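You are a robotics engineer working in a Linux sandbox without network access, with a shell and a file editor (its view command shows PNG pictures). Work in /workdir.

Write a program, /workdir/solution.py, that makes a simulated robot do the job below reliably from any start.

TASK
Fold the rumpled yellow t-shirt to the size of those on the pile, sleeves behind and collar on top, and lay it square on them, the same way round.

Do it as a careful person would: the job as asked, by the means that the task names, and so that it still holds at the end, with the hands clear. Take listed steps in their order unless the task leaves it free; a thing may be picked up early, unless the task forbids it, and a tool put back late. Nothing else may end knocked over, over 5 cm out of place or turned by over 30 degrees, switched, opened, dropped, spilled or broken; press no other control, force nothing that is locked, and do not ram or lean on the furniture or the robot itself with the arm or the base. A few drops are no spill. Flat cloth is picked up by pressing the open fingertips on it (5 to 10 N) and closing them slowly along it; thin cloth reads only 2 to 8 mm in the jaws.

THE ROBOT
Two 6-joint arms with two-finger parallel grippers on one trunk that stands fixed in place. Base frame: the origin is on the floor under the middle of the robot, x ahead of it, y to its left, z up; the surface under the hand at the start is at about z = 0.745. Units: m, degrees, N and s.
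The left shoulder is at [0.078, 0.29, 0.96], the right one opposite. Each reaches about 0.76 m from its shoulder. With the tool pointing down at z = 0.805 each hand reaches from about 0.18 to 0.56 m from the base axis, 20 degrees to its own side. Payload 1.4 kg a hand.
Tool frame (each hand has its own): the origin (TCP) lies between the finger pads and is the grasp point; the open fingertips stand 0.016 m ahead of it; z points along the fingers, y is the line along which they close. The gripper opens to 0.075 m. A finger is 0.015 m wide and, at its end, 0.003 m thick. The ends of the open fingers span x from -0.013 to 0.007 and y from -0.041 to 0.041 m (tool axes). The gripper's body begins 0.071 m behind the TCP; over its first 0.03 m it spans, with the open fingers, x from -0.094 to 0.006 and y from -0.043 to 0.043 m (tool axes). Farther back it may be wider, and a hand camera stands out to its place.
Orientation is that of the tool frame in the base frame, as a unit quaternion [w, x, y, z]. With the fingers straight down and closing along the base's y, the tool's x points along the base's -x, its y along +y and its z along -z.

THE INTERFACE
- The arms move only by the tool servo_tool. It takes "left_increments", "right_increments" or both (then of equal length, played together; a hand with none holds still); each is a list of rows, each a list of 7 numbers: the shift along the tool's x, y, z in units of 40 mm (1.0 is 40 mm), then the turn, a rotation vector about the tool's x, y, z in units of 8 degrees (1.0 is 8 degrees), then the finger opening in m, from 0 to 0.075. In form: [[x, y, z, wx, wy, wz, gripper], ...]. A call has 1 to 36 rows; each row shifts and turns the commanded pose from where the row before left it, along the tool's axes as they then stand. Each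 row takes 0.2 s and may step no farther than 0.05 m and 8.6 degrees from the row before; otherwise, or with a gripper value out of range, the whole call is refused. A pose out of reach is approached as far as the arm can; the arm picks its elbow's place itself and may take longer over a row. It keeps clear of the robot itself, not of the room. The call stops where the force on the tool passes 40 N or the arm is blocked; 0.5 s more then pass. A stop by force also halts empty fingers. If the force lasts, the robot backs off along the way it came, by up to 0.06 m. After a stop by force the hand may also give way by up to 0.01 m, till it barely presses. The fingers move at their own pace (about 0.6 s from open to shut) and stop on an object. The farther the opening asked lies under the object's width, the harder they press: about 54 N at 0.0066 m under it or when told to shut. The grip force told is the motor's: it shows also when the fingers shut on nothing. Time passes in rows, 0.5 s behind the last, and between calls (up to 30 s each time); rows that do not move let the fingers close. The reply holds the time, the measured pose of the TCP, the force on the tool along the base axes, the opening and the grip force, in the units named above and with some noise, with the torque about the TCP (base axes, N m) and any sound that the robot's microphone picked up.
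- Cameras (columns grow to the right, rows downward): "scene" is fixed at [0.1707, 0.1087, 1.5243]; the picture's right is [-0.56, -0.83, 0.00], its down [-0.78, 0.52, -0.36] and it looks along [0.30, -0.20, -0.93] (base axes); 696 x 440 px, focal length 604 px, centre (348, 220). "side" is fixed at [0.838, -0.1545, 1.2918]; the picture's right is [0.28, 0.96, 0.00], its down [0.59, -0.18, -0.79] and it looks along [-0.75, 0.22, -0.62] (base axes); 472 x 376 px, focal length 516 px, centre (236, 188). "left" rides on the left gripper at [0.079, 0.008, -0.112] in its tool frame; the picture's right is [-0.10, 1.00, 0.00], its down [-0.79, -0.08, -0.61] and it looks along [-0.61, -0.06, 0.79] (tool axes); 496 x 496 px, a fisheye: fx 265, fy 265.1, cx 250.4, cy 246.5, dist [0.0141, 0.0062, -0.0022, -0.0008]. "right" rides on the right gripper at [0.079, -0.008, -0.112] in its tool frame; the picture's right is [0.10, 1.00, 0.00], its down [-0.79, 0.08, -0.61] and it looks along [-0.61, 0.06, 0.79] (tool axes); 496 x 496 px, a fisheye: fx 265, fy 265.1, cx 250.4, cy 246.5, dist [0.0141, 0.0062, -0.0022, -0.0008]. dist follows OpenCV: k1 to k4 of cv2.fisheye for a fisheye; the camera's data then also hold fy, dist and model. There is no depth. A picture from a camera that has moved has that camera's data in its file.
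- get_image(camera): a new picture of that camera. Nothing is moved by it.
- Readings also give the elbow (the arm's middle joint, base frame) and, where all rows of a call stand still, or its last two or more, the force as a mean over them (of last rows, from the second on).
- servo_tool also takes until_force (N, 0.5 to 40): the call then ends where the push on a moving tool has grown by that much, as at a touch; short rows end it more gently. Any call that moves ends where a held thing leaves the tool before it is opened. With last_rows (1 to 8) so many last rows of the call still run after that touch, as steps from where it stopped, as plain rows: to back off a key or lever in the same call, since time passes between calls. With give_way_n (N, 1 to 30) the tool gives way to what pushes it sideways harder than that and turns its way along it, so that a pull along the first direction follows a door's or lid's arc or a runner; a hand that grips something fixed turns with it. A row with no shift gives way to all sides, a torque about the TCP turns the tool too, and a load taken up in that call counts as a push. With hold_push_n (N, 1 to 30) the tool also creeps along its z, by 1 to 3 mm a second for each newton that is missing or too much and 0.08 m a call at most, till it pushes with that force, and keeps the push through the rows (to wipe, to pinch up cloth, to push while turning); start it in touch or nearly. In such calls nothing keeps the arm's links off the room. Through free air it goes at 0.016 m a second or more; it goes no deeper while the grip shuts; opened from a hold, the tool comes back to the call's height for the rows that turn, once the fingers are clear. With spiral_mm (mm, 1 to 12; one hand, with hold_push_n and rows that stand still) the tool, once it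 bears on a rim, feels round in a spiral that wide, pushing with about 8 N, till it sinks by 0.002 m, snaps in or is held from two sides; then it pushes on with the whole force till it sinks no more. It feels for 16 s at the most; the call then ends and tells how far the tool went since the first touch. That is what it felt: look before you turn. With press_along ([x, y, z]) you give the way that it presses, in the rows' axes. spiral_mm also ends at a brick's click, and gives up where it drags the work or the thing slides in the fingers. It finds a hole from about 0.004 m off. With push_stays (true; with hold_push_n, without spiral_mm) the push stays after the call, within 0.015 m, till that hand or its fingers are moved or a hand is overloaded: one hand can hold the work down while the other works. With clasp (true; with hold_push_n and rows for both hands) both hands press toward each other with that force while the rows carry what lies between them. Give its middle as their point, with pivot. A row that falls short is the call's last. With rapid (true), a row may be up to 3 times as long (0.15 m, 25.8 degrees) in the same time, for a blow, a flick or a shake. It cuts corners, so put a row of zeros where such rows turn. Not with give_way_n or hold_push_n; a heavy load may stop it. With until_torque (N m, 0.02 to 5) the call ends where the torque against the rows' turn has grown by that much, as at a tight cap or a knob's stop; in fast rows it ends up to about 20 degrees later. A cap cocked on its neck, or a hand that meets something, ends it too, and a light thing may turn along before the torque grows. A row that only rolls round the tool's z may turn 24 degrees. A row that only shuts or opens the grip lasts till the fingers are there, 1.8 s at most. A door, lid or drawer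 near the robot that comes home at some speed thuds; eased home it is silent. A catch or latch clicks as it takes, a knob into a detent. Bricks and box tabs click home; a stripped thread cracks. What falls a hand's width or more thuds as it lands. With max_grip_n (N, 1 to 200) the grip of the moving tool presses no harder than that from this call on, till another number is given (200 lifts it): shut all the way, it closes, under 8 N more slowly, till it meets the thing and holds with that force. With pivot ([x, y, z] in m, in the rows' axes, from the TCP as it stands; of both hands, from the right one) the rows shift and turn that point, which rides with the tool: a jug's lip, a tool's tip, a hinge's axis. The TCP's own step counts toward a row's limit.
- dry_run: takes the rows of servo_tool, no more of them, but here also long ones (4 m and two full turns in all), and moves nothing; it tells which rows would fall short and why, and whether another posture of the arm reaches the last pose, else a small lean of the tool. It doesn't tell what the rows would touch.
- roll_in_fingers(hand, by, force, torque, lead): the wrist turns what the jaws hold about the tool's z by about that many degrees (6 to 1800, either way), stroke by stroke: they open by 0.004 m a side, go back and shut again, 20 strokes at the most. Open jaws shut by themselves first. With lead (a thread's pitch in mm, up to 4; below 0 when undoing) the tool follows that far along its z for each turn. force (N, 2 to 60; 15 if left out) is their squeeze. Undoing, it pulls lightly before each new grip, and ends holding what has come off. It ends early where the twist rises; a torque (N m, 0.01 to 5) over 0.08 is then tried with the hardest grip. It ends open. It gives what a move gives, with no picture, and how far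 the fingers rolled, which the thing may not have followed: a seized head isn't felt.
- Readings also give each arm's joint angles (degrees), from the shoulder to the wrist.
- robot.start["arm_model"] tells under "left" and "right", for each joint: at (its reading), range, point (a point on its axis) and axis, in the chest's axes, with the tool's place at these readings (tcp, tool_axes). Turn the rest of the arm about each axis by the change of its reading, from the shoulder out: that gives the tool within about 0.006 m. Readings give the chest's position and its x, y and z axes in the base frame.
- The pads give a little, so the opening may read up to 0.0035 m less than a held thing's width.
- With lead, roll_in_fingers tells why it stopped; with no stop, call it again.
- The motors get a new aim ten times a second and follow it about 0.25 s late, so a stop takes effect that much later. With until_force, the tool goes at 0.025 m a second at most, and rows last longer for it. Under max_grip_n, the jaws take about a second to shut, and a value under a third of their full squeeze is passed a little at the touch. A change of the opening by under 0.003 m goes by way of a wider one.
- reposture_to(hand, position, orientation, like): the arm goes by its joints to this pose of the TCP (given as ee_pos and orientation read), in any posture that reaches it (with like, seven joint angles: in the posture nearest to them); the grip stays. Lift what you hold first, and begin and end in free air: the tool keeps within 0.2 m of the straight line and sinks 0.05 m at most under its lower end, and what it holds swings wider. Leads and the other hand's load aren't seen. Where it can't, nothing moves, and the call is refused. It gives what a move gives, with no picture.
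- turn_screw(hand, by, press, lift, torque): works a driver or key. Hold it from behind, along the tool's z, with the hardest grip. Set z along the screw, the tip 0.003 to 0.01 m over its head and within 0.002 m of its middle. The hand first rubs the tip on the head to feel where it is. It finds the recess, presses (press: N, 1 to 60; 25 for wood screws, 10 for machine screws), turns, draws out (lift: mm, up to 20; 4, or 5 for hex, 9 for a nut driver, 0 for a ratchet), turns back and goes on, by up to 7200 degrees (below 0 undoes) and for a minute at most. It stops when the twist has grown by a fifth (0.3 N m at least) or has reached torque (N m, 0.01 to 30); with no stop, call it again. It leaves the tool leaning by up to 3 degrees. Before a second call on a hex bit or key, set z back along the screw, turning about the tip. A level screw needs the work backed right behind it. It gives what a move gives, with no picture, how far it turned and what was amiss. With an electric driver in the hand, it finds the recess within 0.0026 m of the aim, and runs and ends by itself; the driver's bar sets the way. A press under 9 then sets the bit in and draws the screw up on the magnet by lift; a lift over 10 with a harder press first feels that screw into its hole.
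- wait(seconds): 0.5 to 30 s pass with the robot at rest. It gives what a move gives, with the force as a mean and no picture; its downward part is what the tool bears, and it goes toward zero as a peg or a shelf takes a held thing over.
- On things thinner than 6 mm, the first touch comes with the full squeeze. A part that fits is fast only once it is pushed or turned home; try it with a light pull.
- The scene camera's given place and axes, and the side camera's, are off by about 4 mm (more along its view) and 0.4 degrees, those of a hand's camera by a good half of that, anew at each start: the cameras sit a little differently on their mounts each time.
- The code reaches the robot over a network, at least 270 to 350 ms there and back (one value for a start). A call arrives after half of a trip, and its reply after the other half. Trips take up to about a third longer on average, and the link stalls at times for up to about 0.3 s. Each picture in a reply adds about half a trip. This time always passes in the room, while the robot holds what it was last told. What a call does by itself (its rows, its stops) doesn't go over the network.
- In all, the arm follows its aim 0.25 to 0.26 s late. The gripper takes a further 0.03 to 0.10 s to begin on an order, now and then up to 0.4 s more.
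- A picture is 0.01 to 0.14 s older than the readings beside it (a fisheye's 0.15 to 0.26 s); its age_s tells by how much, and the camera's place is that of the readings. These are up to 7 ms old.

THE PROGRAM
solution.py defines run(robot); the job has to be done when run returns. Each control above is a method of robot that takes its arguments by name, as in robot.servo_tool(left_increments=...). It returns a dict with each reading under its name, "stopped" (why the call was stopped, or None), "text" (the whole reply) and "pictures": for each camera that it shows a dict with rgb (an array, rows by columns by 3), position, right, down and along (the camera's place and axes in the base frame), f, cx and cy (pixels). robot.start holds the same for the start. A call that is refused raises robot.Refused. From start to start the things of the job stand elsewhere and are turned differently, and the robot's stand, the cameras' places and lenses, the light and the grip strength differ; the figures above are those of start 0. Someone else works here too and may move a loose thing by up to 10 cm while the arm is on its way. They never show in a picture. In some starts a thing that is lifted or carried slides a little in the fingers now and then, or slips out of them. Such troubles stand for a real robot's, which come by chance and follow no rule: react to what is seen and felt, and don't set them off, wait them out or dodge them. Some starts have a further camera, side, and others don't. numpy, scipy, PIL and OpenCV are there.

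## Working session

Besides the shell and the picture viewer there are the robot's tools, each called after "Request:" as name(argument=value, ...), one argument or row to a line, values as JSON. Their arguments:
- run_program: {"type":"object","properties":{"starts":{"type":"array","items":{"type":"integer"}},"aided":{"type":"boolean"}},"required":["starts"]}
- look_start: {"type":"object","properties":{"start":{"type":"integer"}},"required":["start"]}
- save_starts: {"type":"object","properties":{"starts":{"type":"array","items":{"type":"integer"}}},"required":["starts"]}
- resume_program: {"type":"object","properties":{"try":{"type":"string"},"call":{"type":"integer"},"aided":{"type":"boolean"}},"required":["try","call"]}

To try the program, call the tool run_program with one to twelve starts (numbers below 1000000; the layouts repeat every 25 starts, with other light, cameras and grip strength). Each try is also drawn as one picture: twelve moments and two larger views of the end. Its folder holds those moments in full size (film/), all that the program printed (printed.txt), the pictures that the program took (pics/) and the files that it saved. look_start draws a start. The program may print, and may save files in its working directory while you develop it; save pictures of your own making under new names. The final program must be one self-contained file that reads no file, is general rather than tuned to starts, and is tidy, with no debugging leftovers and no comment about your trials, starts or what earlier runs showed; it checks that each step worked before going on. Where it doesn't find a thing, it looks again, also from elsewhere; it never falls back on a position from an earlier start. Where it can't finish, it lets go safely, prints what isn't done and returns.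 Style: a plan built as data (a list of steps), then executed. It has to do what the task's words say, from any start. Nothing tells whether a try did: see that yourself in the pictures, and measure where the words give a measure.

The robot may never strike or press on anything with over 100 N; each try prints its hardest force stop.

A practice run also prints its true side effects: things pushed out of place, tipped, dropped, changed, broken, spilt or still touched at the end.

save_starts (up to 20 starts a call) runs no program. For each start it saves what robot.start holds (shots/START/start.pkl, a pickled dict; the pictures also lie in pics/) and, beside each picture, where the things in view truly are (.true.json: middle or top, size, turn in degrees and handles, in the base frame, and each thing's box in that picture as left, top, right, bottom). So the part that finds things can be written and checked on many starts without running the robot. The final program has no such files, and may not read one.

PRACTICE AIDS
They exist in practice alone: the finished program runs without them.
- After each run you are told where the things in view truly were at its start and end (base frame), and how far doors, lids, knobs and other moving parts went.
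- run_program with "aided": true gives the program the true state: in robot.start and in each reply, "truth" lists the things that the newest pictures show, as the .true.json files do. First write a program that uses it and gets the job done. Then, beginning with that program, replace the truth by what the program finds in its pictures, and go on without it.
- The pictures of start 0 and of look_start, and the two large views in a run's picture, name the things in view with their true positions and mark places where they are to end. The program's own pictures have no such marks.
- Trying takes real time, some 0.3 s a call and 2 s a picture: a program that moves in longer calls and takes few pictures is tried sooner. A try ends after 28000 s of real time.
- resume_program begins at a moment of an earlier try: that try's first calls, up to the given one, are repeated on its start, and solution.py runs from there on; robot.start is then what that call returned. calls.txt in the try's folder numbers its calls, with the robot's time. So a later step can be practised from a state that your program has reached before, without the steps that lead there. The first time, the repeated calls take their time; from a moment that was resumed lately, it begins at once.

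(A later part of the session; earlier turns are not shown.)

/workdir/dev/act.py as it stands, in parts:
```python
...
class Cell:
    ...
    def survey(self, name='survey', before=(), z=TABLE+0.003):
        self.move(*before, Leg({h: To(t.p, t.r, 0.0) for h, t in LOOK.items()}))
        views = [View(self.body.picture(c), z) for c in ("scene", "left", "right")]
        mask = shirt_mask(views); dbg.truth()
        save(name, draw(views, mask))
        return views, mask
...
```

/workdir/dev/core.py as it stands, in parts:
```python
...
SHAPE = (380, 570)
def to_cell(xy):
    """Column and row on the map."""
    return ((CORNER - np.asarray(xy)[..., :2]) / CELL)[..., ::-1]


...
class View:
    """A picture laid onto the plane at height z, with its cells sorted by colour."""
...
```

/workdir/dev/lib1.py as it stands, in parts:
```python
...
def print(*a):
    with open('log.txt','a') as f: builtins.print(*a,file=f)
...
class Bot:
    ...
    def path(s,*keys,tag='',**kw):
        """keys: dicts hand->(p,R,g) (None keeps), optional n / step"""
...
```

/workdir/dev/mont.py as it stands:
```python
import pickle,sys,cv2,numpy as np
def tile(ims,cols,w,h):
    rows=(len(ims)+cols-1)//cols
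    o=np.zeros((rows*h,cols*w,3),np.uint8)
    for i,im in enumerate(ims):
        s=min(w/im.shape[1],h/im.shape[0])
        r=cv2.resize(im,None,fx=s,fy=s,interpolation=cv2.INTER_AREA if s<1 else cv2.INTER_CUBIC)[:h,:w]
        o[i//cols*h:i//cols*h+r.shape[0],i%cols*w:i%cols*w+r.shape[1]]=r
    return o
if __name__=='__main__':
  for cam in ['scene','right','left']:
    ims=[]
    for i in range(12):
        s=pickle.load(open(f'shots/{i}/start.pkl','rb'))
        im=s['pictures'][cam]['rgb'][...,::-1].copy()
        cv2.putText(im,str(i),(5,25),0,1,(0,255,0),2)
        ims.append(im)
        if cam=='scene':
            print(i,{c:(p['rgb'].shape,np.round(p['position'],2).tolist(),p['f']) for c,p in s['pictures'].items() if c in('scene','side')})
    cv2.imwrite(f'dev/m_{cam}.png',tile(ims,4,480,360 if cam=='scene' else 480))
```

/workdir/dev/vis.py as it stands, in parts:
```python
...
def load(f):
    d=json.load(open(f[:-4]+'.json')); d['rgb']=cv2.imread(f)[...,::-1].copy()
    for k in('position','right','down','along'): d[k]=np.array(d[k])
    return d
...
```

```bash
cd /workdir; cat dev/act.py; cat dev/dbg.py; cat dev/fake.py; cat solution.py; cat dev/sheet.py
```

```text
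from core import *
import dbg

PARK = {"left": To([0.17, 0.47, 1.02], tool(35, 15)), "right": To([0.17, -0.47, 1.02], tool(-35, 15))}
LOOK = {"left": To([0.21, 0.27, 1.10], tool(-25, 35)), "right": To([0.21, -0.23, 1.10], tool(40, 35))}
SIGHTS = [
    {"left": To([0.21, 0.27, 1.10], tool(-25, 35)), "right": To([0.21, -0.23, 1.10], tool(40, 35))},
    {"left": To([0.25, 0.26, 0.96], tool(-60, 15)), "right": To([0.30, -0.28, 0.96], tool(60, 15))},
    {"left": To([0.55, 0.20, 0.92], tool(-15, 20, -30)), "right": To([0.53, -0.12, 0.92], tool(20, 20, 30))},
    {"left": To([0.36, 0.16, 0.96], tool(0, 10, 20)), "right": To([0.30, -0.08, 0.90], tool(10, 5, -10))},
]

class Cell:
    def __init__(self, robot):
        self.body = Body(robot); self.arms = self.body.arms; self.move = self.body.move
        self.has_side = "side" in robot.start["pictures"]
    def calibrate(self):
        self.move(Leg({h: To(t.p, t.r, 0.0) for h, t in PARK.items()}))
        scene = View(self.body.picture("scene")); self.reference = scene.grain()
        learnt = dict.fromkeys(HANDS, 0)
        for sight in SIGHTS:
            self.move(Leg(sight), Leg({}))
            for h, arm in self.arms.items():
                view = View(self.body.picture(h))
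                found = match_grain(view, self.reference, 3.5 if learnt[h] else 8.4)
                if found: learnt[h] += arm.learn(view.picture["position"], *found)
        for h, arm in self.arms.items(): log('errors', h, learnt[h], np.degrees(arm.errors[:8]).round(1), (arm.errors[8:11]*1000).round())
    def survey(self, name='survey', before=(), z=TABLE+0.003):
        self.move(*before, Leg({h: To(t.p, t.r, 0.0) for h, t in LOOK.items()}))
        views = [View(self.body.picture(c), z) for c in ("scene", "left", "right")]
        mask = shirt_mask(views); dbg.truth()
        save(name, draw(views, mask))
        return views, mask
    def pinch_pose(self, hand, xy, closing):
        """Tool axes for a pinch with both fingertips level, closing as nearly as may be along the given way."""
        arm, best = self.arms[hand], None
        bearing = arm.bearing(xy)
        head = bearing + wrap(heading(closing) - 90 - bearing, 180)
        options = sorted((abs(off) + 0.5*abs(pitch) + 0.1*abs(head+flip+off-bearing), head+flip+off, pitch) for flip in (0,-180,180) for off in range(-90, 91, 10) for pitch in (0,10,20,30,40,50) if abs(head+flip+off-bearing) < 106)
        for _, h, pitch in options:
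            if arm.reach(xy) > 0.455 + 0.0035*pitch*np.cos(np.radians(h-bearing)) + 0.03: continue
            r = tool(h, pitch); p = at(xy, TABLE) - TIP*r[:, 2]
            q = arm.solve(p + 0.03*UP, r, np.array([np.radians(bearing)*arm.axes[0][2], 0.6, 1.7, 0.7, 1.57, 0.0]), 40)
            here, frame = arm.true_chain(q)[:2]
            if np.linalg.norm(here-p-0.03*UP) < 0.002 and np.linalg.norm(turn_between(r, frame)) < 0.02:
                return p, r
        return None
    def pinch(self, targets, opening=0.055, above=0.09, press=1.0, close=4, lift=None):
        poses = {h: self.pinch_pose(h, *t) for h, t in targets.items()}
        if any(v is None for v in poses.values()): log('unreachable', targets); return False
        depth = {h: press*np.interp(self.arms[h].reach(poses[h][0]), [0.25, 0.55], [0.010, 0.019]) for h in poses}
        self.move(Leg({h: To(p+above*UP, r, opening) for h, (p, r) in poses.items()}),
                  Leg({h: To(p+0.012*UP, r) for h, (p, r) in poses.items()}),
                  Leg({h: To(p-depth[h]*UP, r) for h, (p, r) in poses.items()}, rows=2),
                  Leg({h: To(grip=0.0) for h in poses}, rows=close))
        return all(self.arms[h].width > 0.0008 for h in poses)

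def draw(views, mask=None, marks=()):
    num = np.zeros(SHAPE+(3,)); den = np.zeros(SHAPE)+1e-9
    for v in views:
        w = (1/np.maximum(v.blur, 0.001))**4*v.inside*np.where(morph(v.yellow|v.wood|v.red, cv2.MORPH_CLOSE, 0.016), 1, 1e-4)
        num += w[..., None]*v.rgb; den += w
    im = (num/den[..., None]).astype(np.uint8)
    if mask is not None:
        cv2.drawContours(im, cv2.findContours(morph(mask,cv2.MORPH_DILATE,0.002).astype(np.uint8), cv2.RETR_EXTERNAL, cv2.CHAIN_APPROX_NONE)[0], -1, (0, 255, 255), 1)
    t = dbg.ST['truth']
    if t:
        for i, c in enumerate(t['own_corners']+[t['neck']]):
            cv2.circle(im, tuple(int(v) for v in to_cell(c)), 3, [(255,0,0),(255,0,0),(0,0,255),(0,0,255),(255,0,255)][i], -1)
    for m in marks: cv2.drawMarker(im, tuple(int(v) for v in to_cell(m)), (0,255,0), cv2.MARKER_CROSS, 9)
    return im

def tip_of(mask, toward, inset=0.02):
    pts = cells_of(mask); d = unit(toward); s = pts@d
    tip = pts[s > s.max()-0.003].mean(0); tip = pts[np.argmin(np.linalg.norm(pts-tip, axis=1))]
    near = pts[np.linalg.norm(pts-tip, axis=1) < 0.05]
    inward = unit(near.mean(0)-tip)
    return tip+inset*inward, across(inward)

def shake(cell, hands, amp=0.05, times=2):
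    p = {h: cell.arms[h].aim()[0] for h in hands}
    legs = []
    for _ in range(times):
        legs += [Leg({h: To(p[h]-amp*UP) for h in hands}, step=0.14), Leg({h: To(p[h]) for h in hands}, step=0.14)]
    cell.move(*legs, rapid=True)

def string_out(cell, mask, toward, do_shake=True):
    if not cell.pinch({'left': tip_of(mask, toward)}): 
        p = cell.arms['left'].pose()[0]
        return [Leg({'left': To(p+0.08*UP, grip=0.05)})], False
    p = cell.arms['left'].pose()[0]
    cell.move(Leg({'left': To(p+0.10*UP), 'right': PARK['right']}), Leg({'left': To([0.40, -0.05, 1.31], tool(-46, 85))}))
    dbg.truth()
    if do_shake: shake(cell, ['left'], 0.08)
    cell.move(Leg({'left': To([0.40, -0.07, 1.27], tool(-46, 75))}), Leg({'left': To([0.36, 0.36, 0.84], tool(0, 10, 0))}), Leg({'left': To([0.35, 0.43, 0.785], tool(0, 0, 0))}))
    ok = cell.arms['left'].width > 0.0008
    return [Leg({'left': To(grip=0.045)}, rows=2), Leg({'left': To([0.34, 0.45, 0.88])})], ok

def spread(cell, a, b, width, do_shake=True, away=False, length=0.40, yc=0.12):
    if not cell.pinch({'left': a, 'right': b}):
        return [Leg({h: To(grip=0.05) for h in HANDS}, rows=2), Leg({h: To(cell.arms[h].pose()[0]+0.08*UP) for h in HANDS})], False
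    P = {h: cell.arms[h].pose()[0] for h in HANDS}
    def both(x, z, pitch, w=width): return {h: To([x, yc+s*w/2, z], tool(cell.arms[h].bearing([x, yc+s*w/2])*0.7, pitch)) for h, s in zip(HANDS, (1, -1))}
    top = TABLE+length+0.06
    cell.move(Leg({h: To(P[h]+0.08*UP) for h in HANDS}), Leg(both(0.47, top, 60)))
    if do_shake: shake(cell, HANDS, 0.07)
    cell.body.picture('left'); cell.body.picture('right'); dbg.truth()
    cell.move(Leg(both(0.61, top-0.04, 80)), Leg(both(0.29, 0.83, 5)), Leg(both(0.23, 0.785, 0)))
    ok = all(cell.arms[h].width > 0.0008 for h in HANDS)
    return [Leg({h: To(grip=0.045) for h in HANDS}, rows=2), Leg(both(0.22, 0.88, 0, width+0.02))], ok
import time,pickle,os,re
import numpy as np,cv2
T0=time.time(); ST={'t':0,'n':0,'truth':None,'calls':0,'on':os.getcwd().startswith('/workdir/runs')}
def log(*a):
    if ST['on']:
        with open('log.txt','a') as f: print(*a,file=f)
    elif ST.get('verbose',True): print(*a)
def start_number():
    m=re.search(r'start(\d+)',os.getcwd()); return int(m.group(1)) if m else 0
def save(name,rgb):
    ST['n']+=1
    if ST['on']: cv2.imwrite(f'd{ST["n"]:03d}_{name}.jpg',np.ascontiguousarray(rgb[...,::-1]),[1,92])
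    log('saved',ST['n'],name)
def keep(body,reply,plan=None,picture=None,camera=None):
    ST['calls']+=1
    for t in reply.get('truth',[]) or []:
        if 'yellow' in t['name']: ST['truth']=t
        if 'red' in t['name']: ST['pile']=t
    if plan is not None:
        s=f"#{ST['calls']} [{time.time()-T0:.0f}s t={reply['time_s']}] n={len(plan)}"
        for h in plan[-1]:
            a=body.arms[h]; p=a.pose()[0]
            s+=f" | {h[0]} {p.round(3).tolist()} e{((p-a.aim()[0])*1000).round().astype(int).tolist()} F{a.force.round().astype(int).tolist()} w{a.width*1000:.1f}"
        log(s)
        ex=[x for x in reply['text'].split('\n') if not x.startswith(('left_','right_','time_s','chest','left joints','right joints','stops so far'))]
        if ex: log('   TXT',ex)
    else:
        if ST['on']: pickle.dump(dict(camera=camera,picture=picture,truth=ST['truth'],angles={h:a.angles for h,a in body.arms.items()},errors={h:a.errors for h,a in body.arms.items()},width={h:a.width for h,a in body.arms.items()}),open(f"p{ST['calls']:03d}.pkl",'wb'))
        log(f"#{ST['calls']} pic {camera}")
def truth():
    t=ST['truth']
    if t: log('   truth',t['own_corners'],'neck',t['neck'],'open',t['lies_open'],'top',t['top_z'])
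    return t
"""kinematic stand-in for the robot: checks rows and reach offline"""
import pickle,numpy as np
from core import *
import core
class Refused(Exception): pass
class Fake:
    Refused=Refused
    def __init__(s,st=0):
        s.start=pickle.load(open(f'/workdir/shots/{st}/start.pkl','rb')); s.state=dict(s.start); s.t=0
        s.arms={h:Arm(h,s.start) for h in HANDS}
        for a in s.arms.values(): a.low-=a.MARGIN; a.high+=a.MARGIN
        s.trace=[]
    def servo_tool(s,rapid=False,**k):
        n=0;txt=''
        tr={}
        for h in HANDS:
            rows=k.get(h+'_increments')
            if not rows: continue
            assert 1<=len(rows)<=36; n=len(rows); a=s.arms[h]; p,R=a.command; tr[h]=[]
            for r in rows:
                assert np.linalg.norm(r[:3])*0.04<=0.05*(3 if rapid else 1) and np.linalg.norm(r[3:6])*8<=8.6*(3 if rapid else 1) and 0<=r[6]<=0.075
                p=p+R@np.array(r[:3])*0.04; R=R@turn(np.radians(np.array(r[3:6])*8))
                q0=a.goal; a.goal=a.solve(p,R,a.goal,60); pp,RR=a.chain(a.goal)[:2]
                if np.linalg.norm(pp-p)>0.002 or np.linalg.norm(turn_between(R,RR))>0.02: txt+=f'{h} out of reach {p}\n'
                if np.abs(a.goal-q0).max()>0.5 and not rapid: print('  fast joint',h,np.degrees(a.goal-q0).round())
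                tr[h].append(a.goal)
            a.command=(p,R); x,y,z,w=Rotation.from_matrix(R).as_quat(); q=np.degrees(a.goal)
            s.state.update({h+'_ee_pos':list(p),h+'_orientation':[w,x,y,z],h+'_joint angles':[q[0],q[1],0,*q[2:]],h+'_gripper_width':max(rows[-1][6],0.004)})
        for i in range(n): s.trace.append({h:(tr[h][i] if h in tr else s.arms[h].goal) for h in HANDS})
        s.t+=0.2*n+0.85; s.state.update(time_s=round(s.t,1),text=txt,stopped=None)
        return s.state
    def get_image(s,camera):
        s.t+=0.45
        return {'pictures':{camera:s.start['pictures'][camera]}}
import sys,os
sys.path.insert(0,'/workdir/dev')
from act import *
def run(robot):
    c=Cell(robot); c.calibrate()
    views,mask=c.survey()
    toward=(0,1); done=0
    for k in range(3):
        legs,ok=string_out(c,mask,toward,do_shake=dbg.start_number()%2==0)
        views,mask=c.survey(before=legs)
        if ok: toward=(0,-1); done+=1
        if done==2: break
    for k in range(2):
        a,b=tip_of(mask,(0,1)),tip_of(mask,(0,-1)); w=np.linalg.norm(a[0]-b[0]); log('width',w)
        legs,ok=spread(c,a,b,min(w+0.03,0.46))
        views,mask=c.survey(before=legs)
        if ok: break
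import sys,cv2,glob,os
sys.path.insert(0,'/workdir/dev')
from mont import tile
out=sys.argv[1]; cols=int(sys.argv[2]); w=int(sys.argv[3]); h=int(sys.argv[4])
ims=[]
for f in sys.argv[5:]:
    im=cv2.imread(f)
    if im is None: continue
    s=min(w/im.shape[1],h/im.shape[0])
    im=cv2.resize(im,None,fx=s,fy=s,interpolation=cv2.INTER_AREA if s<1 else cv2.INTER_CUBIC)
    p=f.split('/')
    lab=([x for x in p if 'start' in x]+[''])[0].replace('start','s')+' '+os.path.basename(f)[:-4]
    cv2.putText(im,lab,(3,14),0,0.45,(0,0,0),3); cv2.putText(im,lab,(3,14),0,0.45,(0,255,0),1)
    ims.append(im)
cv2.imwrite(out,tile(ims,cols,w,h))
```

```bash
cd /workdir; ls runs; ls runs/007_start0 runs/007_start0/film; cat runs/007_start0/log.txt | cut -c1-220 | tail -70; cat shots/0/pics/*scene*.true.json | head -80
```

```text
002_start0
004_start0
004_start1
004_start6
004_start7
005_start0
005_start1
005_start10
005_start11
005_start2
005_start3
005_start4
005_start5
005_start6
005_start7
005_start8
005_start9
006_start0
007_start0
007_start1
007_start10
007_start5
007_start6
007_start7
runs/007_start0:
calls.txt
d001_survey.jpg
d002_survey.jpg
d003_survey.jpg
d004_survey.jpg
film
film.png
log.txt
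p002.pkl
p004.pkl
p005.pkl
p007.pkl
p008.pkl
p010.pkl
p011.pkl
p013.pkl
p014.pkl
p016.pkl
p017.pkl
p018.pkl
p024.pkl
p025.pkl
p026.pkl
p032.pkl
p033.pkl
p034.pkl
p038.pkl
p039.pkl
p042.pkl
p043.pkl
p044.pkl
pics
printed.txt
solution.py

runs/007_start0/film:
00_0s.png
01_12s.png
02_17s.png
03_26s.png
04_37s.png
05_43s.png
06_60s.png
07_67s.png
08_78s.png
09_96s.png
10_101s.png
11_105s.png
learn left [ 1.2  1.2 -0.3] [-0. -0.  4.] 0.8
#5 pic right
grain 0.95 39264
learn right [-1.1  2.7  0.4] [-2. -5.  0.] 1.1
#6 [24s t=11.6] n=6 | l [0.25, 0.261, 0.962] e[0, 1, 2] F[1, 0, 2] w0.0 | r [0.299, -0.278, 0.963] e[-1, 2, 3] F[0, 2, 1] w0.0
#7 pic left
grain 0.96 38155
learn left [-0.1  0.1  0. ] [ 3.  3. -0.] 2.3
#8 pic right
grain 0.94 46230
learn right [ 1.  -0.1  0.3] [ 5.  0. -1.] 9.6
#9 [35s t=16.6] n=8 | l [0.547, 0.202, 0.922] e[-3, 2, 2] F[-8, 2, -2] w0.0 | r [0.53, -0.121, 0.925] e[0, -1, 5] F[-6, -4, -2] w0.0
#10 pic left
grain 0.97 48807
learn left [-0.1  0.3 -0.3] [1. 2. 4.] 5.9
#11 pic right
grain 0.97 44601
learn right [-0.3  0.3 -0. ] [2. 3. 0.] 4.6
#12 [47s t=21.3] n=10 | l [0.363, 0.16, 0.958] e[3, 0, -2] F[5, -2, 1] w0.0 | r [0.302, -0.083, 0.897] e[2, -3, -3] F[-1, -1, 0] w0.0
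#13 pic left
grain 0.98 55990
learn left [ 0.8 -0.2 -0.1] [ 2. -3. -2.] 8.8
#14 pic right
grain 0.95 45528
learn right [-0.4 -0.2 -0.3] [ 2.  1. -1.] 5.7
errors left 4 [ 0.3  0.6 -0.8  2.1  0.8 -0.8  0.1 -0.2] [ 6.  0. -0.]
errors right 4 [-1.1  0.9 -0.9  3.9 -0.8 -1.7  0.  -0.3] [ 5.  1. -4.]
#15 [56s t=25.5] n=7 | l [0.209, 0.271, 1.099] e[-1, 1, -1] F[0, -3, -3] w0.0 | r [0.211, -0.23, 1.095] e[1, 0, -5] F[-1, 2, -4] w0.0
#16 pic scene
#17 pic left
#18 pic right
   truth [[0.317, 0.145, 0.747], [0.374, 0.146, 0.746], [0.415, 0.051, 0.746], [0.327, 0.227, 0.751]] neck [0.477, 0.139, 0.746] open 0.21 top 0.865
saved 1 survey
#19 [99s t=31.9] n=16 | l [0.34, 0.227, 0.764] e[-2, 0, 15] F[-3, 0, 14] w32.2
#20 [142s t=37.2] n=22 | l [0.398, -0.047, 1.301] e[-2, 3, -9] F[1, 0, 1] w31.8 | r [0.17, -0.468, 1.018] e[0, 2, -2] F[-1, 2, -2] w0.0
   truth [[0.388, -0.138, 1.277], [0.469, -0.086, 1.256], [0.472, -0.078, 1.136], [0.319, -0.126, 1.172]] neck [0.427, -0.067, 1.172] open 0.13 top 1.406
#21 [160s t=38.9] n=4 | l [0.404, -0.051, 1.304] e[4, -1, -6] F[-1, 1, -4] w31.8
#22 [195s t=43.4] n=18 | l [0.352, 0.428, 0.786] e[2, -2, 1] F[-4, -3, 2] w31.8
#23 [221s t=47.5] n=15 | l [0.21, 0.27, 1.097] e[0, 0, -3] F[0, 1, -2] w0.0 | r [0.207, -0.231, 1.096] e[-3, -1, -4] F[0, -2, -2] w0.0
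#24 pic scene
#25 pic left
#26 pic right
   truth [[0.393, 0.315, 0.787], [0.466, 0.356, 0.747], [0.422, 0.315, 0.746], [0.349, 0.25, 0.755]] neck [0.361, 0.303, 0.749] open 0.23 top 0.809
saved 2 survey
#27 [312s t=60.4] n=21 | l [0.357, 0.259, 0.762] e[-2, -2, 13] F[0, 1, 11] w5.9
#28 [389s t=67.0] n=28 | l [0.403, -0.045, 1.304] e[3, 5, -6] F[-4, 4, -9] w4.1 | r [0.169, -0.466, 1.018] e[-1, 4, -2] F[-1, 2, -2] w0.0
   truth [[0.442, -0.06, 1.106], [0.415, -0.122, 1.013], [0.399, -0.06, 1.259], [0.41, -0.062, 1.279]] neck [0.423, -0.05, 1.294] open 0.11 top 1.352
#29 [409s t=68.6] n=4 | l [0.402, -0.051, 1.304] e[2, -1, -6] F[-2, 1, -4] w3.7
#30 [456s t=73.1] n=18 | l [0.349, 0.426, 0.785] e[-1, -4, 0] F[-7, -2, 1] w3.7
#31 [482s t=77.2] n=15 | l [0.21, 0.269, 1.097] e[0, -1, -3] F[1, 3, -2] w0.0 | r [0.207, -0.23, 1.097] e[-3, 0, -3] F[-1, -2, -2] w0.0
#32 pic scene
#33 pic left
#34 pic right
   truth [[0.405, 0.175, 0.754], [0.339, 0.088, 0.752], [0.322, 0.352, 0.746], [0.331, 0.434, 0.751]] neck [0.356, 0.391, 0.75] open 0.42 top 0.805
saved 3 survey
width 0.3789716392609595
#35 [567s t=89.7] n=23 | l [0.412, 0.478, 0.765] e[0, -2, 18] F[0, 1, 9] w5.6 | r [0.371, 0.108, 0.766] e[4, 7, 22] F[2, 3, 7] w4.4
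#36 [610s t=93.9] n=16 | l [0.471, 0.324, 1.199] e[1, 0, -6] F[-2, -2, -6] w2.2 | r [0.469, -0.078, 1.199] e[-1, 6, -6] F[-4, -2, -8] w4.4
#37 [625s t=95.6] n=4 | l [0.468, 0.323, 1.203] e[-2, -1, -2] F[-3, 0, -6] w2.2 | r [0.47, -0.081, 1.205] e[0, 4, 0] F[-2, 0, -5] w4.4
#38 pic left
#39 pic right
   truth [[0.513, 0.089, 0.999], [0.472, -0.058, 1.178], [0.483, 0.073, 0.92], [0.494, 0.327, 1.111]] neck [0.503, 0.29, 1.054] open 0.2 top 1.217
#40 [676s t=100.9] n=17 | l [0.237, 0.323, 0.786] e[7, -1, 1] F[1, -1, 2] w2.2 | r [0.235, -0.079, 0.79] e[5, 6, 5] F[0, 1, 2] w4.4
#41 [694s t=103.0] n=12 | l [0.224, 0.327, 0.814] e[0, 0, 0] F[0, -1, -2] w45.5 | r [0.222, -0.091, 0.845] e[0, 0, 0] F[0, -1, -2] w45.5
   TXT ["left hand out of reach, approached as far as the arm can: row 4 (row 4: the arm would meet the robot's body; short by 0.031 m and 1.0 degrees)"]
#42 pic scene
#43 pic left
#44 pic right
   truth [[0.395, 0.081, 0.758], [0.234, -0.105, 0.754], [0.487, 0.078, 0.749], [0.253, 0.313, 0.751]] neck [0.349, 0.294, 0.747] open 0.52 top 0.786
saved 4 survey
{"time_s": 0.0, "things": [{"name": "small yellow t-shirt", "centre": [0.385, 0.145, 0.779], "corners": [[0.408, 0.035, 0.754], [0.487, 0.121, 0.747], [0.347, 0.245, 0.751], [0.279, 0.162, 0.758]], "top_z": 0.865, "own_corners": [[0.317, 0.145, 0.747], [0.374, 0.146, 0.746], [0.415, 0.051, 0.746], [0.327, 0.227, 0.751]], "lies_open": 0.21, "neck": [0.477, 0.139, 0.746], "box": [169, 245, 307, 418]}, {"name": "folded red t-shirt", "centre": [0.363, -0.279, 0.776], "size": [0.189, 0.229, 0.021], "yaw": -106.0, "tilt": 0, "foot_top_z": [0.766, 0.787], "box": [423, 95, 592, 248]}, {"name": "folded blue t-shirt", "centre": [0.361, -0.275, 0.755], "size": [0.189, 0.229, 0.021], "yaw": -109.0, "tilt": 0, "foot_top_z": [0.743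, 0.767], "box": [421, 132, 582, 257]}]}
```

View /workdir/start0/pics/000_scene.png

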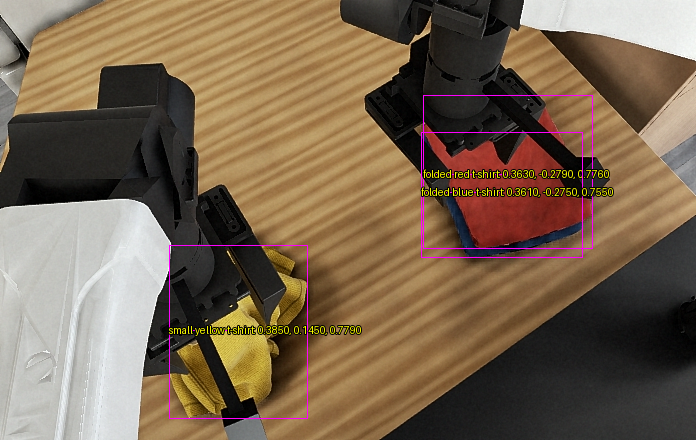

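View /workdir/start0/pics/000_side.png

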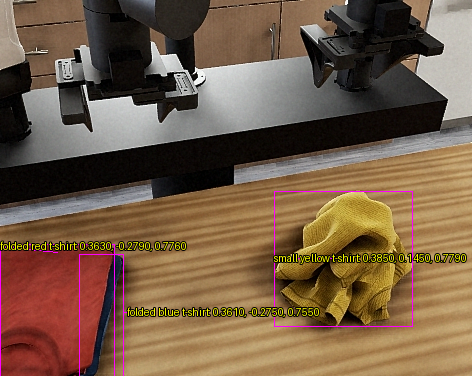

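```bash
cd /workdir; python3 - <<'E'
import cv2,glob,sys
sys.path.insert(0,'dev')
from mont import tile
ims=[]
for s in (0,1,10):
    fs=sorted(glob.glob(f'runs/007_start{s}/d*survey.jpg'))
    for f in fs[-2:]:
        im=cv2.imread(f)[100:380,30:400]
        ims.append(cv2.resize(im,None,fx=1.8,fy=1.8,interpolation=cv2.INTER_CUBIC))
cv2.imwrite('pics/v.jpg',tile(ims,2,666,504))
E
```

```text
(no output)
```

View /workdir/pics/v.jpg

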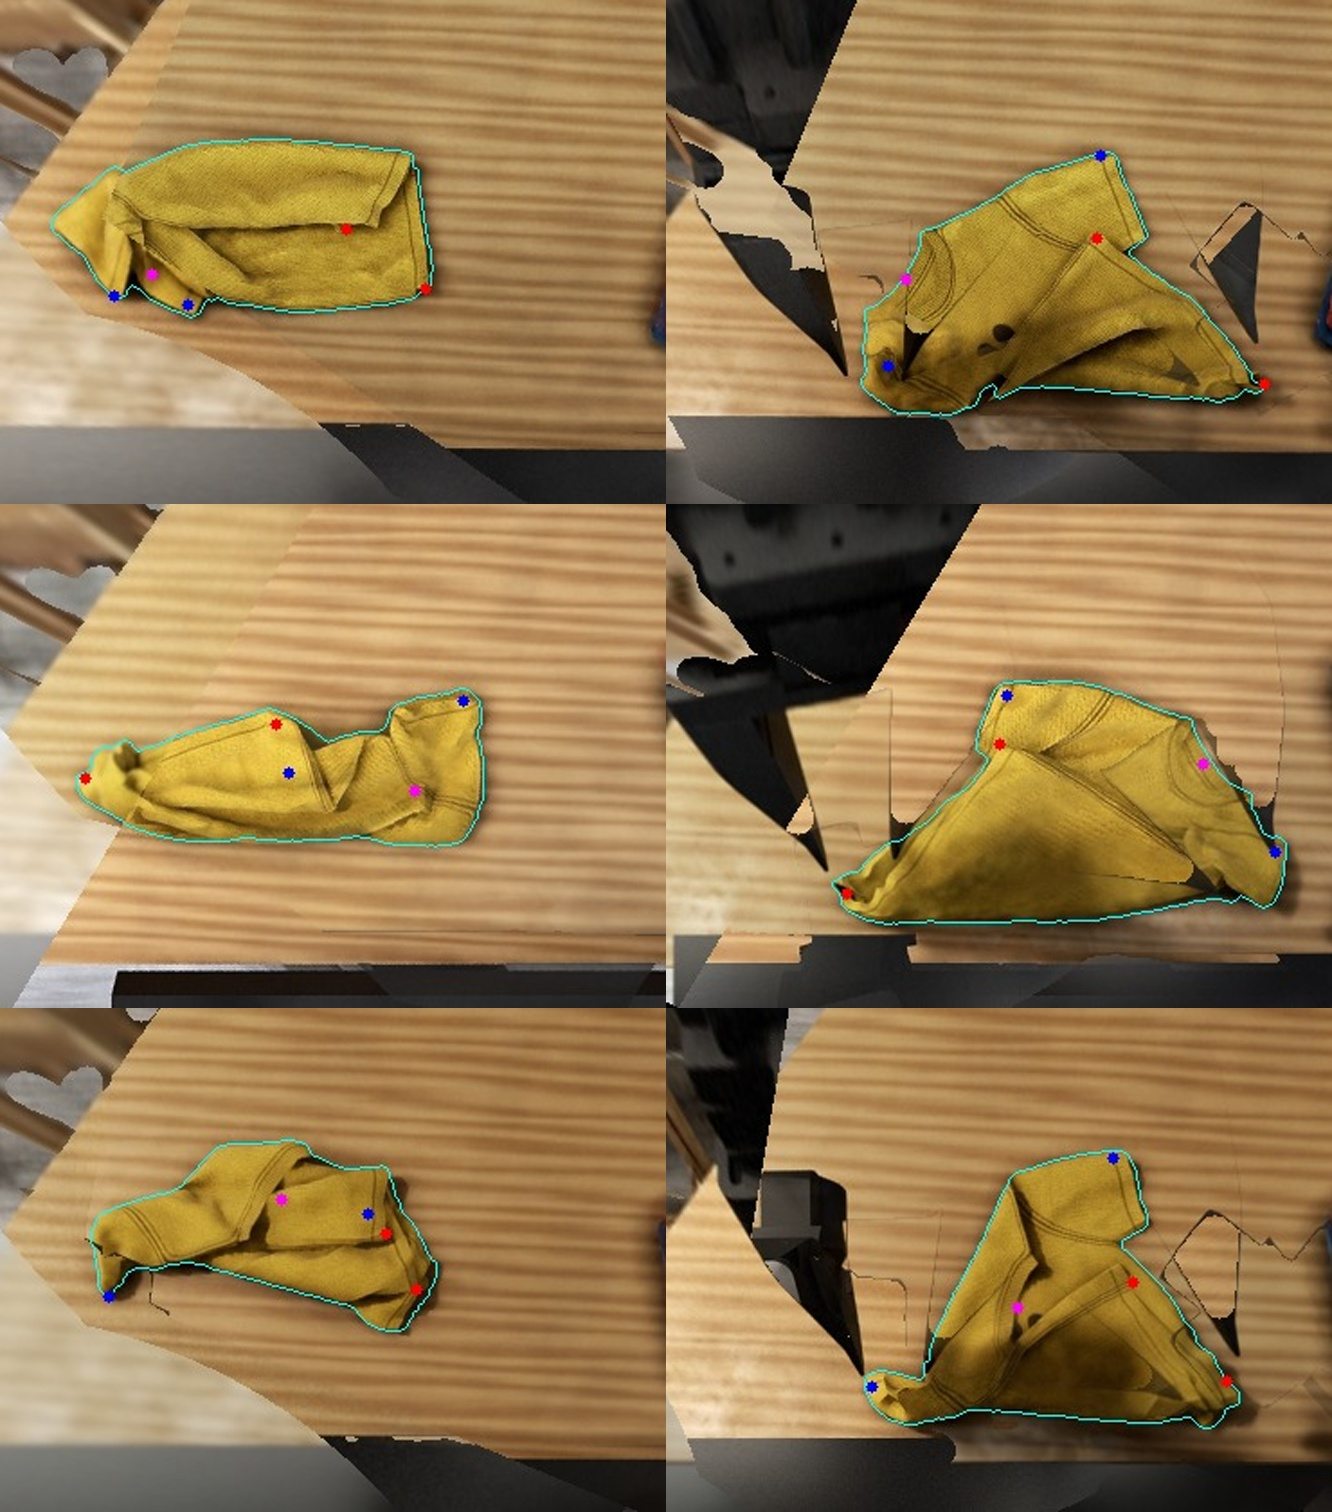

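```bash
cd /workdir; tail -5 runs/007_start1/calls.txt | cut -c1-300; cd dev; python3 - <<'E'
import pickle,glob,numpy as np,cv2
from core import *
acc=np.zeros(SHAPE);n=0
for f in sorted(glob.glob('../shots/*/start.pkl')):
    s=pickle.load(open(f,'rb')); p=s['pictures']['scene']
    print(f.split('/')[2],np.round(p['position'],2),round(p['f']),p['rgb'].shape[:2],'side' in s['pictures'],end=' | ')
    acc+=View(p).inside;n+=1
print()
for x in np.arange(0.75,0.1,-0.05):
    print(f'{x:.2f}',' '.join(f'{int(acc[tuple(to_cell([x,y])[::-1].astype(int))]):2d}' for y in np.arange(0.55,-0.5,-0.05)))
print('    ',' '.join(f'{int(round(y*100)):2d}'[-2:] for y in np.arange(0.55,-0.5,-0.05)),n)
s=pickle.load(open('../shots/0/start.pkl','rb'))
print(s['arm_model']['left'])
E
```

```text
38 107.9 s servo_tool
39 114.6 s servo_tool
40 114.9 s get_image
41 115.4 s get_image
42 115.9 s get_image
0 [0.17 0.11 1.52] 604 (440, 696) True | 1 [0.56 0.34 1.82] 604 (440, 696) True | 10 [0.15 0.11 1.51] 604 (440, 696) True | 11 [ 0.25 -0.15  1.52] 604 (440, 696) True | 2 [ 0.53 -0.09  1.51] 604 (440, 696) True | 25 [0.47 0.12 1.54] 604 (440, 696) True | 26 [0.12 0.14 1.5 ] 604 (440, 696) True | 27 [ 0.17 -0.08  1.51] 604 (440, 696) True | 28 [ 0.46 -0.04  1.53] 604 (440, 696) True | 29 [0.31 0.16 1.55] 604 (440, 696) True | 3 [ 0.29 -0.05  1.56] 604 (440, 696) True | 30 [ 0.62 -0.12  1.51] 604 (440, 696) True | 31 [0.16 0.03 1.53] 604 (440, 696) True | 32 [ 0.26 -0.01  1.55] 604 (440, 696) True | 33 [-0.05 -0.09  1.85] 604 (440, 696) True | 34 [ 0.23 -0.08  1.53] 604 (440, 696) True | 35 [0.17 0.   1.52] 604 (440, 696) True | 36 [ 0.25 -0.1   1.53] 604 (440, 696) True | 4 [ 0.27 -0.06  1.54] 604 (440, 696) True | 5 [ 0.21 -0.12  1.54] 604 (440, 696) True | 50 [ 0.44 -0.17  1.52] 604 (440, 696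) True | 51 [ 0.22 -0.07  1.55] 604 (440, 696) True | 52 [ 0.22 -0.09  1.55] 604 (440, 696) True | 53 [ 0.47 -0.01  1.56] 604 (440, 696) True | 54 [ 0.52 -0.08  1.52] 604 (440, 696) True | 55 [ 0.49 -0.02  1.54] 604 (440, 696) True | 56 [ 0.26 -0.05  1.54] 604 (440, 696) True | 57 [0.29 0.03 1.55] 602 (440, 696) True | 6 [0.42 0.05 1.54] 604 (440, 696) True | 7 [0.27 0.06 1.55] 604 (440, 696) True | 8 [ 0.14 -0.1   1.51] 604 (440, 696) True | 9 [0.18 0.09 1.53] 604 (440, 696) True | 
0.75  1  1  3  5  7 10 14 16 19 21 23 22 22 22 23 21 14  9  8  6  4
0.70  2  2  3  5 14 18 18 25 25 24 23 24 24 24 23 23 21 15  9  8  6
0.65  3  3  5 11 18 20 25 28 30 28 27 26 24 24 24 24 23 20 13  9  7
0.60  3  5  7 16 20 26 29 30 30 30 31 30 25 26 25 25 25 24 18 12  9
0.55  5  7 13 21 25 30 31 31 31 32 32 32 32 29 26 26 25 24 22 17 10
0.50  6 11 20 26 28 31 31 31 32 32 32 32 32 31 30 28 27 26 24 18 13
0.45  8 16 24 28 29 31 31 32 32 32 32 32 32 32 31 31 30 27 25 19 14
0.40 10 18 26 29 30 30 32 32 32 32 32 32 32 32 31 31 31 30 25 17 14
0.35 15 19 26 27 29 31 32 32 32 32 32 32 32 32 32 31 31 28 19 19 13
0.30 16 20 24 26 27 29 32 32 32 32 32 32 32 32 32 32 26 21 20 19 12
0.25 14 19 24 26 26 27 28 30 32 32 32 32 32 32 31 27 21 20 20 18  7
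0.20 12 16 20 25 25 25 25 28 28 30 31 32 32 31 27 21 20 19 19 13  3
0.15  5 11 16 21 24 25 25 26 26 27 26 27 27 23 19 19 18 17 16  7  4
     55 50 45 40 35 30 25 20 15 10  5  0 -5 10 15 20 25 30 35 40 45 32
{'at': [28.77, 11.98, 0.0, 83.61, 84.12, 90.0, 28.56], 'range': [[-148.0, 173.0], [-88.0, 118.0], [0.0, 0.0], [2.0, 175.0], [-88.0, 88.0], [2.0, 178.0], [-118.0, 118.0]], 'point': [[0.06, 0.3, -0.0409], [0.0775, 0.2904, 0.0], [0.0775, 0.2904, 0.0], [0.1256, 0.264, 0.2582], [0.3444, 0.1438, 0.2941], [0.3794, 0.1246, 0.2203], [0.3449, 0.1435, 0.1848]], 'axis': [[0.0, 0.0, -1.0], [0.4814, 0.8765, 0.0], [0.0, 0.0, 0.0], [0.4814, 0.8765, 0.0], [0.4814, 0.8765, 0.0], [0.8765, -0.4814, 0.0051], [-0.0045, 0.0024, 1.0]], 'slides': [False, False, False, False, False, False, False], 'tcp': [0.3015, 0.1434, 0.0536], 'tool_axes': [[-1.0, 0.0038, -0.0045], [0.0038, 1.0, -0.0024], [0.0045, -0.0024, -1.0]]}
```

```bash
cd /workdir; python3 - <<'E'
import pickle,cv2,numpy as np,sys
ims=[]
for n in (33,34,38,39):
    d=pickle.load(open(f'runs/007_start0/p{n:03d}.pkl','rb')); ims.append(d['picture']['rgb'][...,::-1])
cv2.imwrite('pics/v.jpg',np.vstack([np.hstack(ims[:2]),np.hstack(ims[2:])]))
E
```

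```text
(no output)
```

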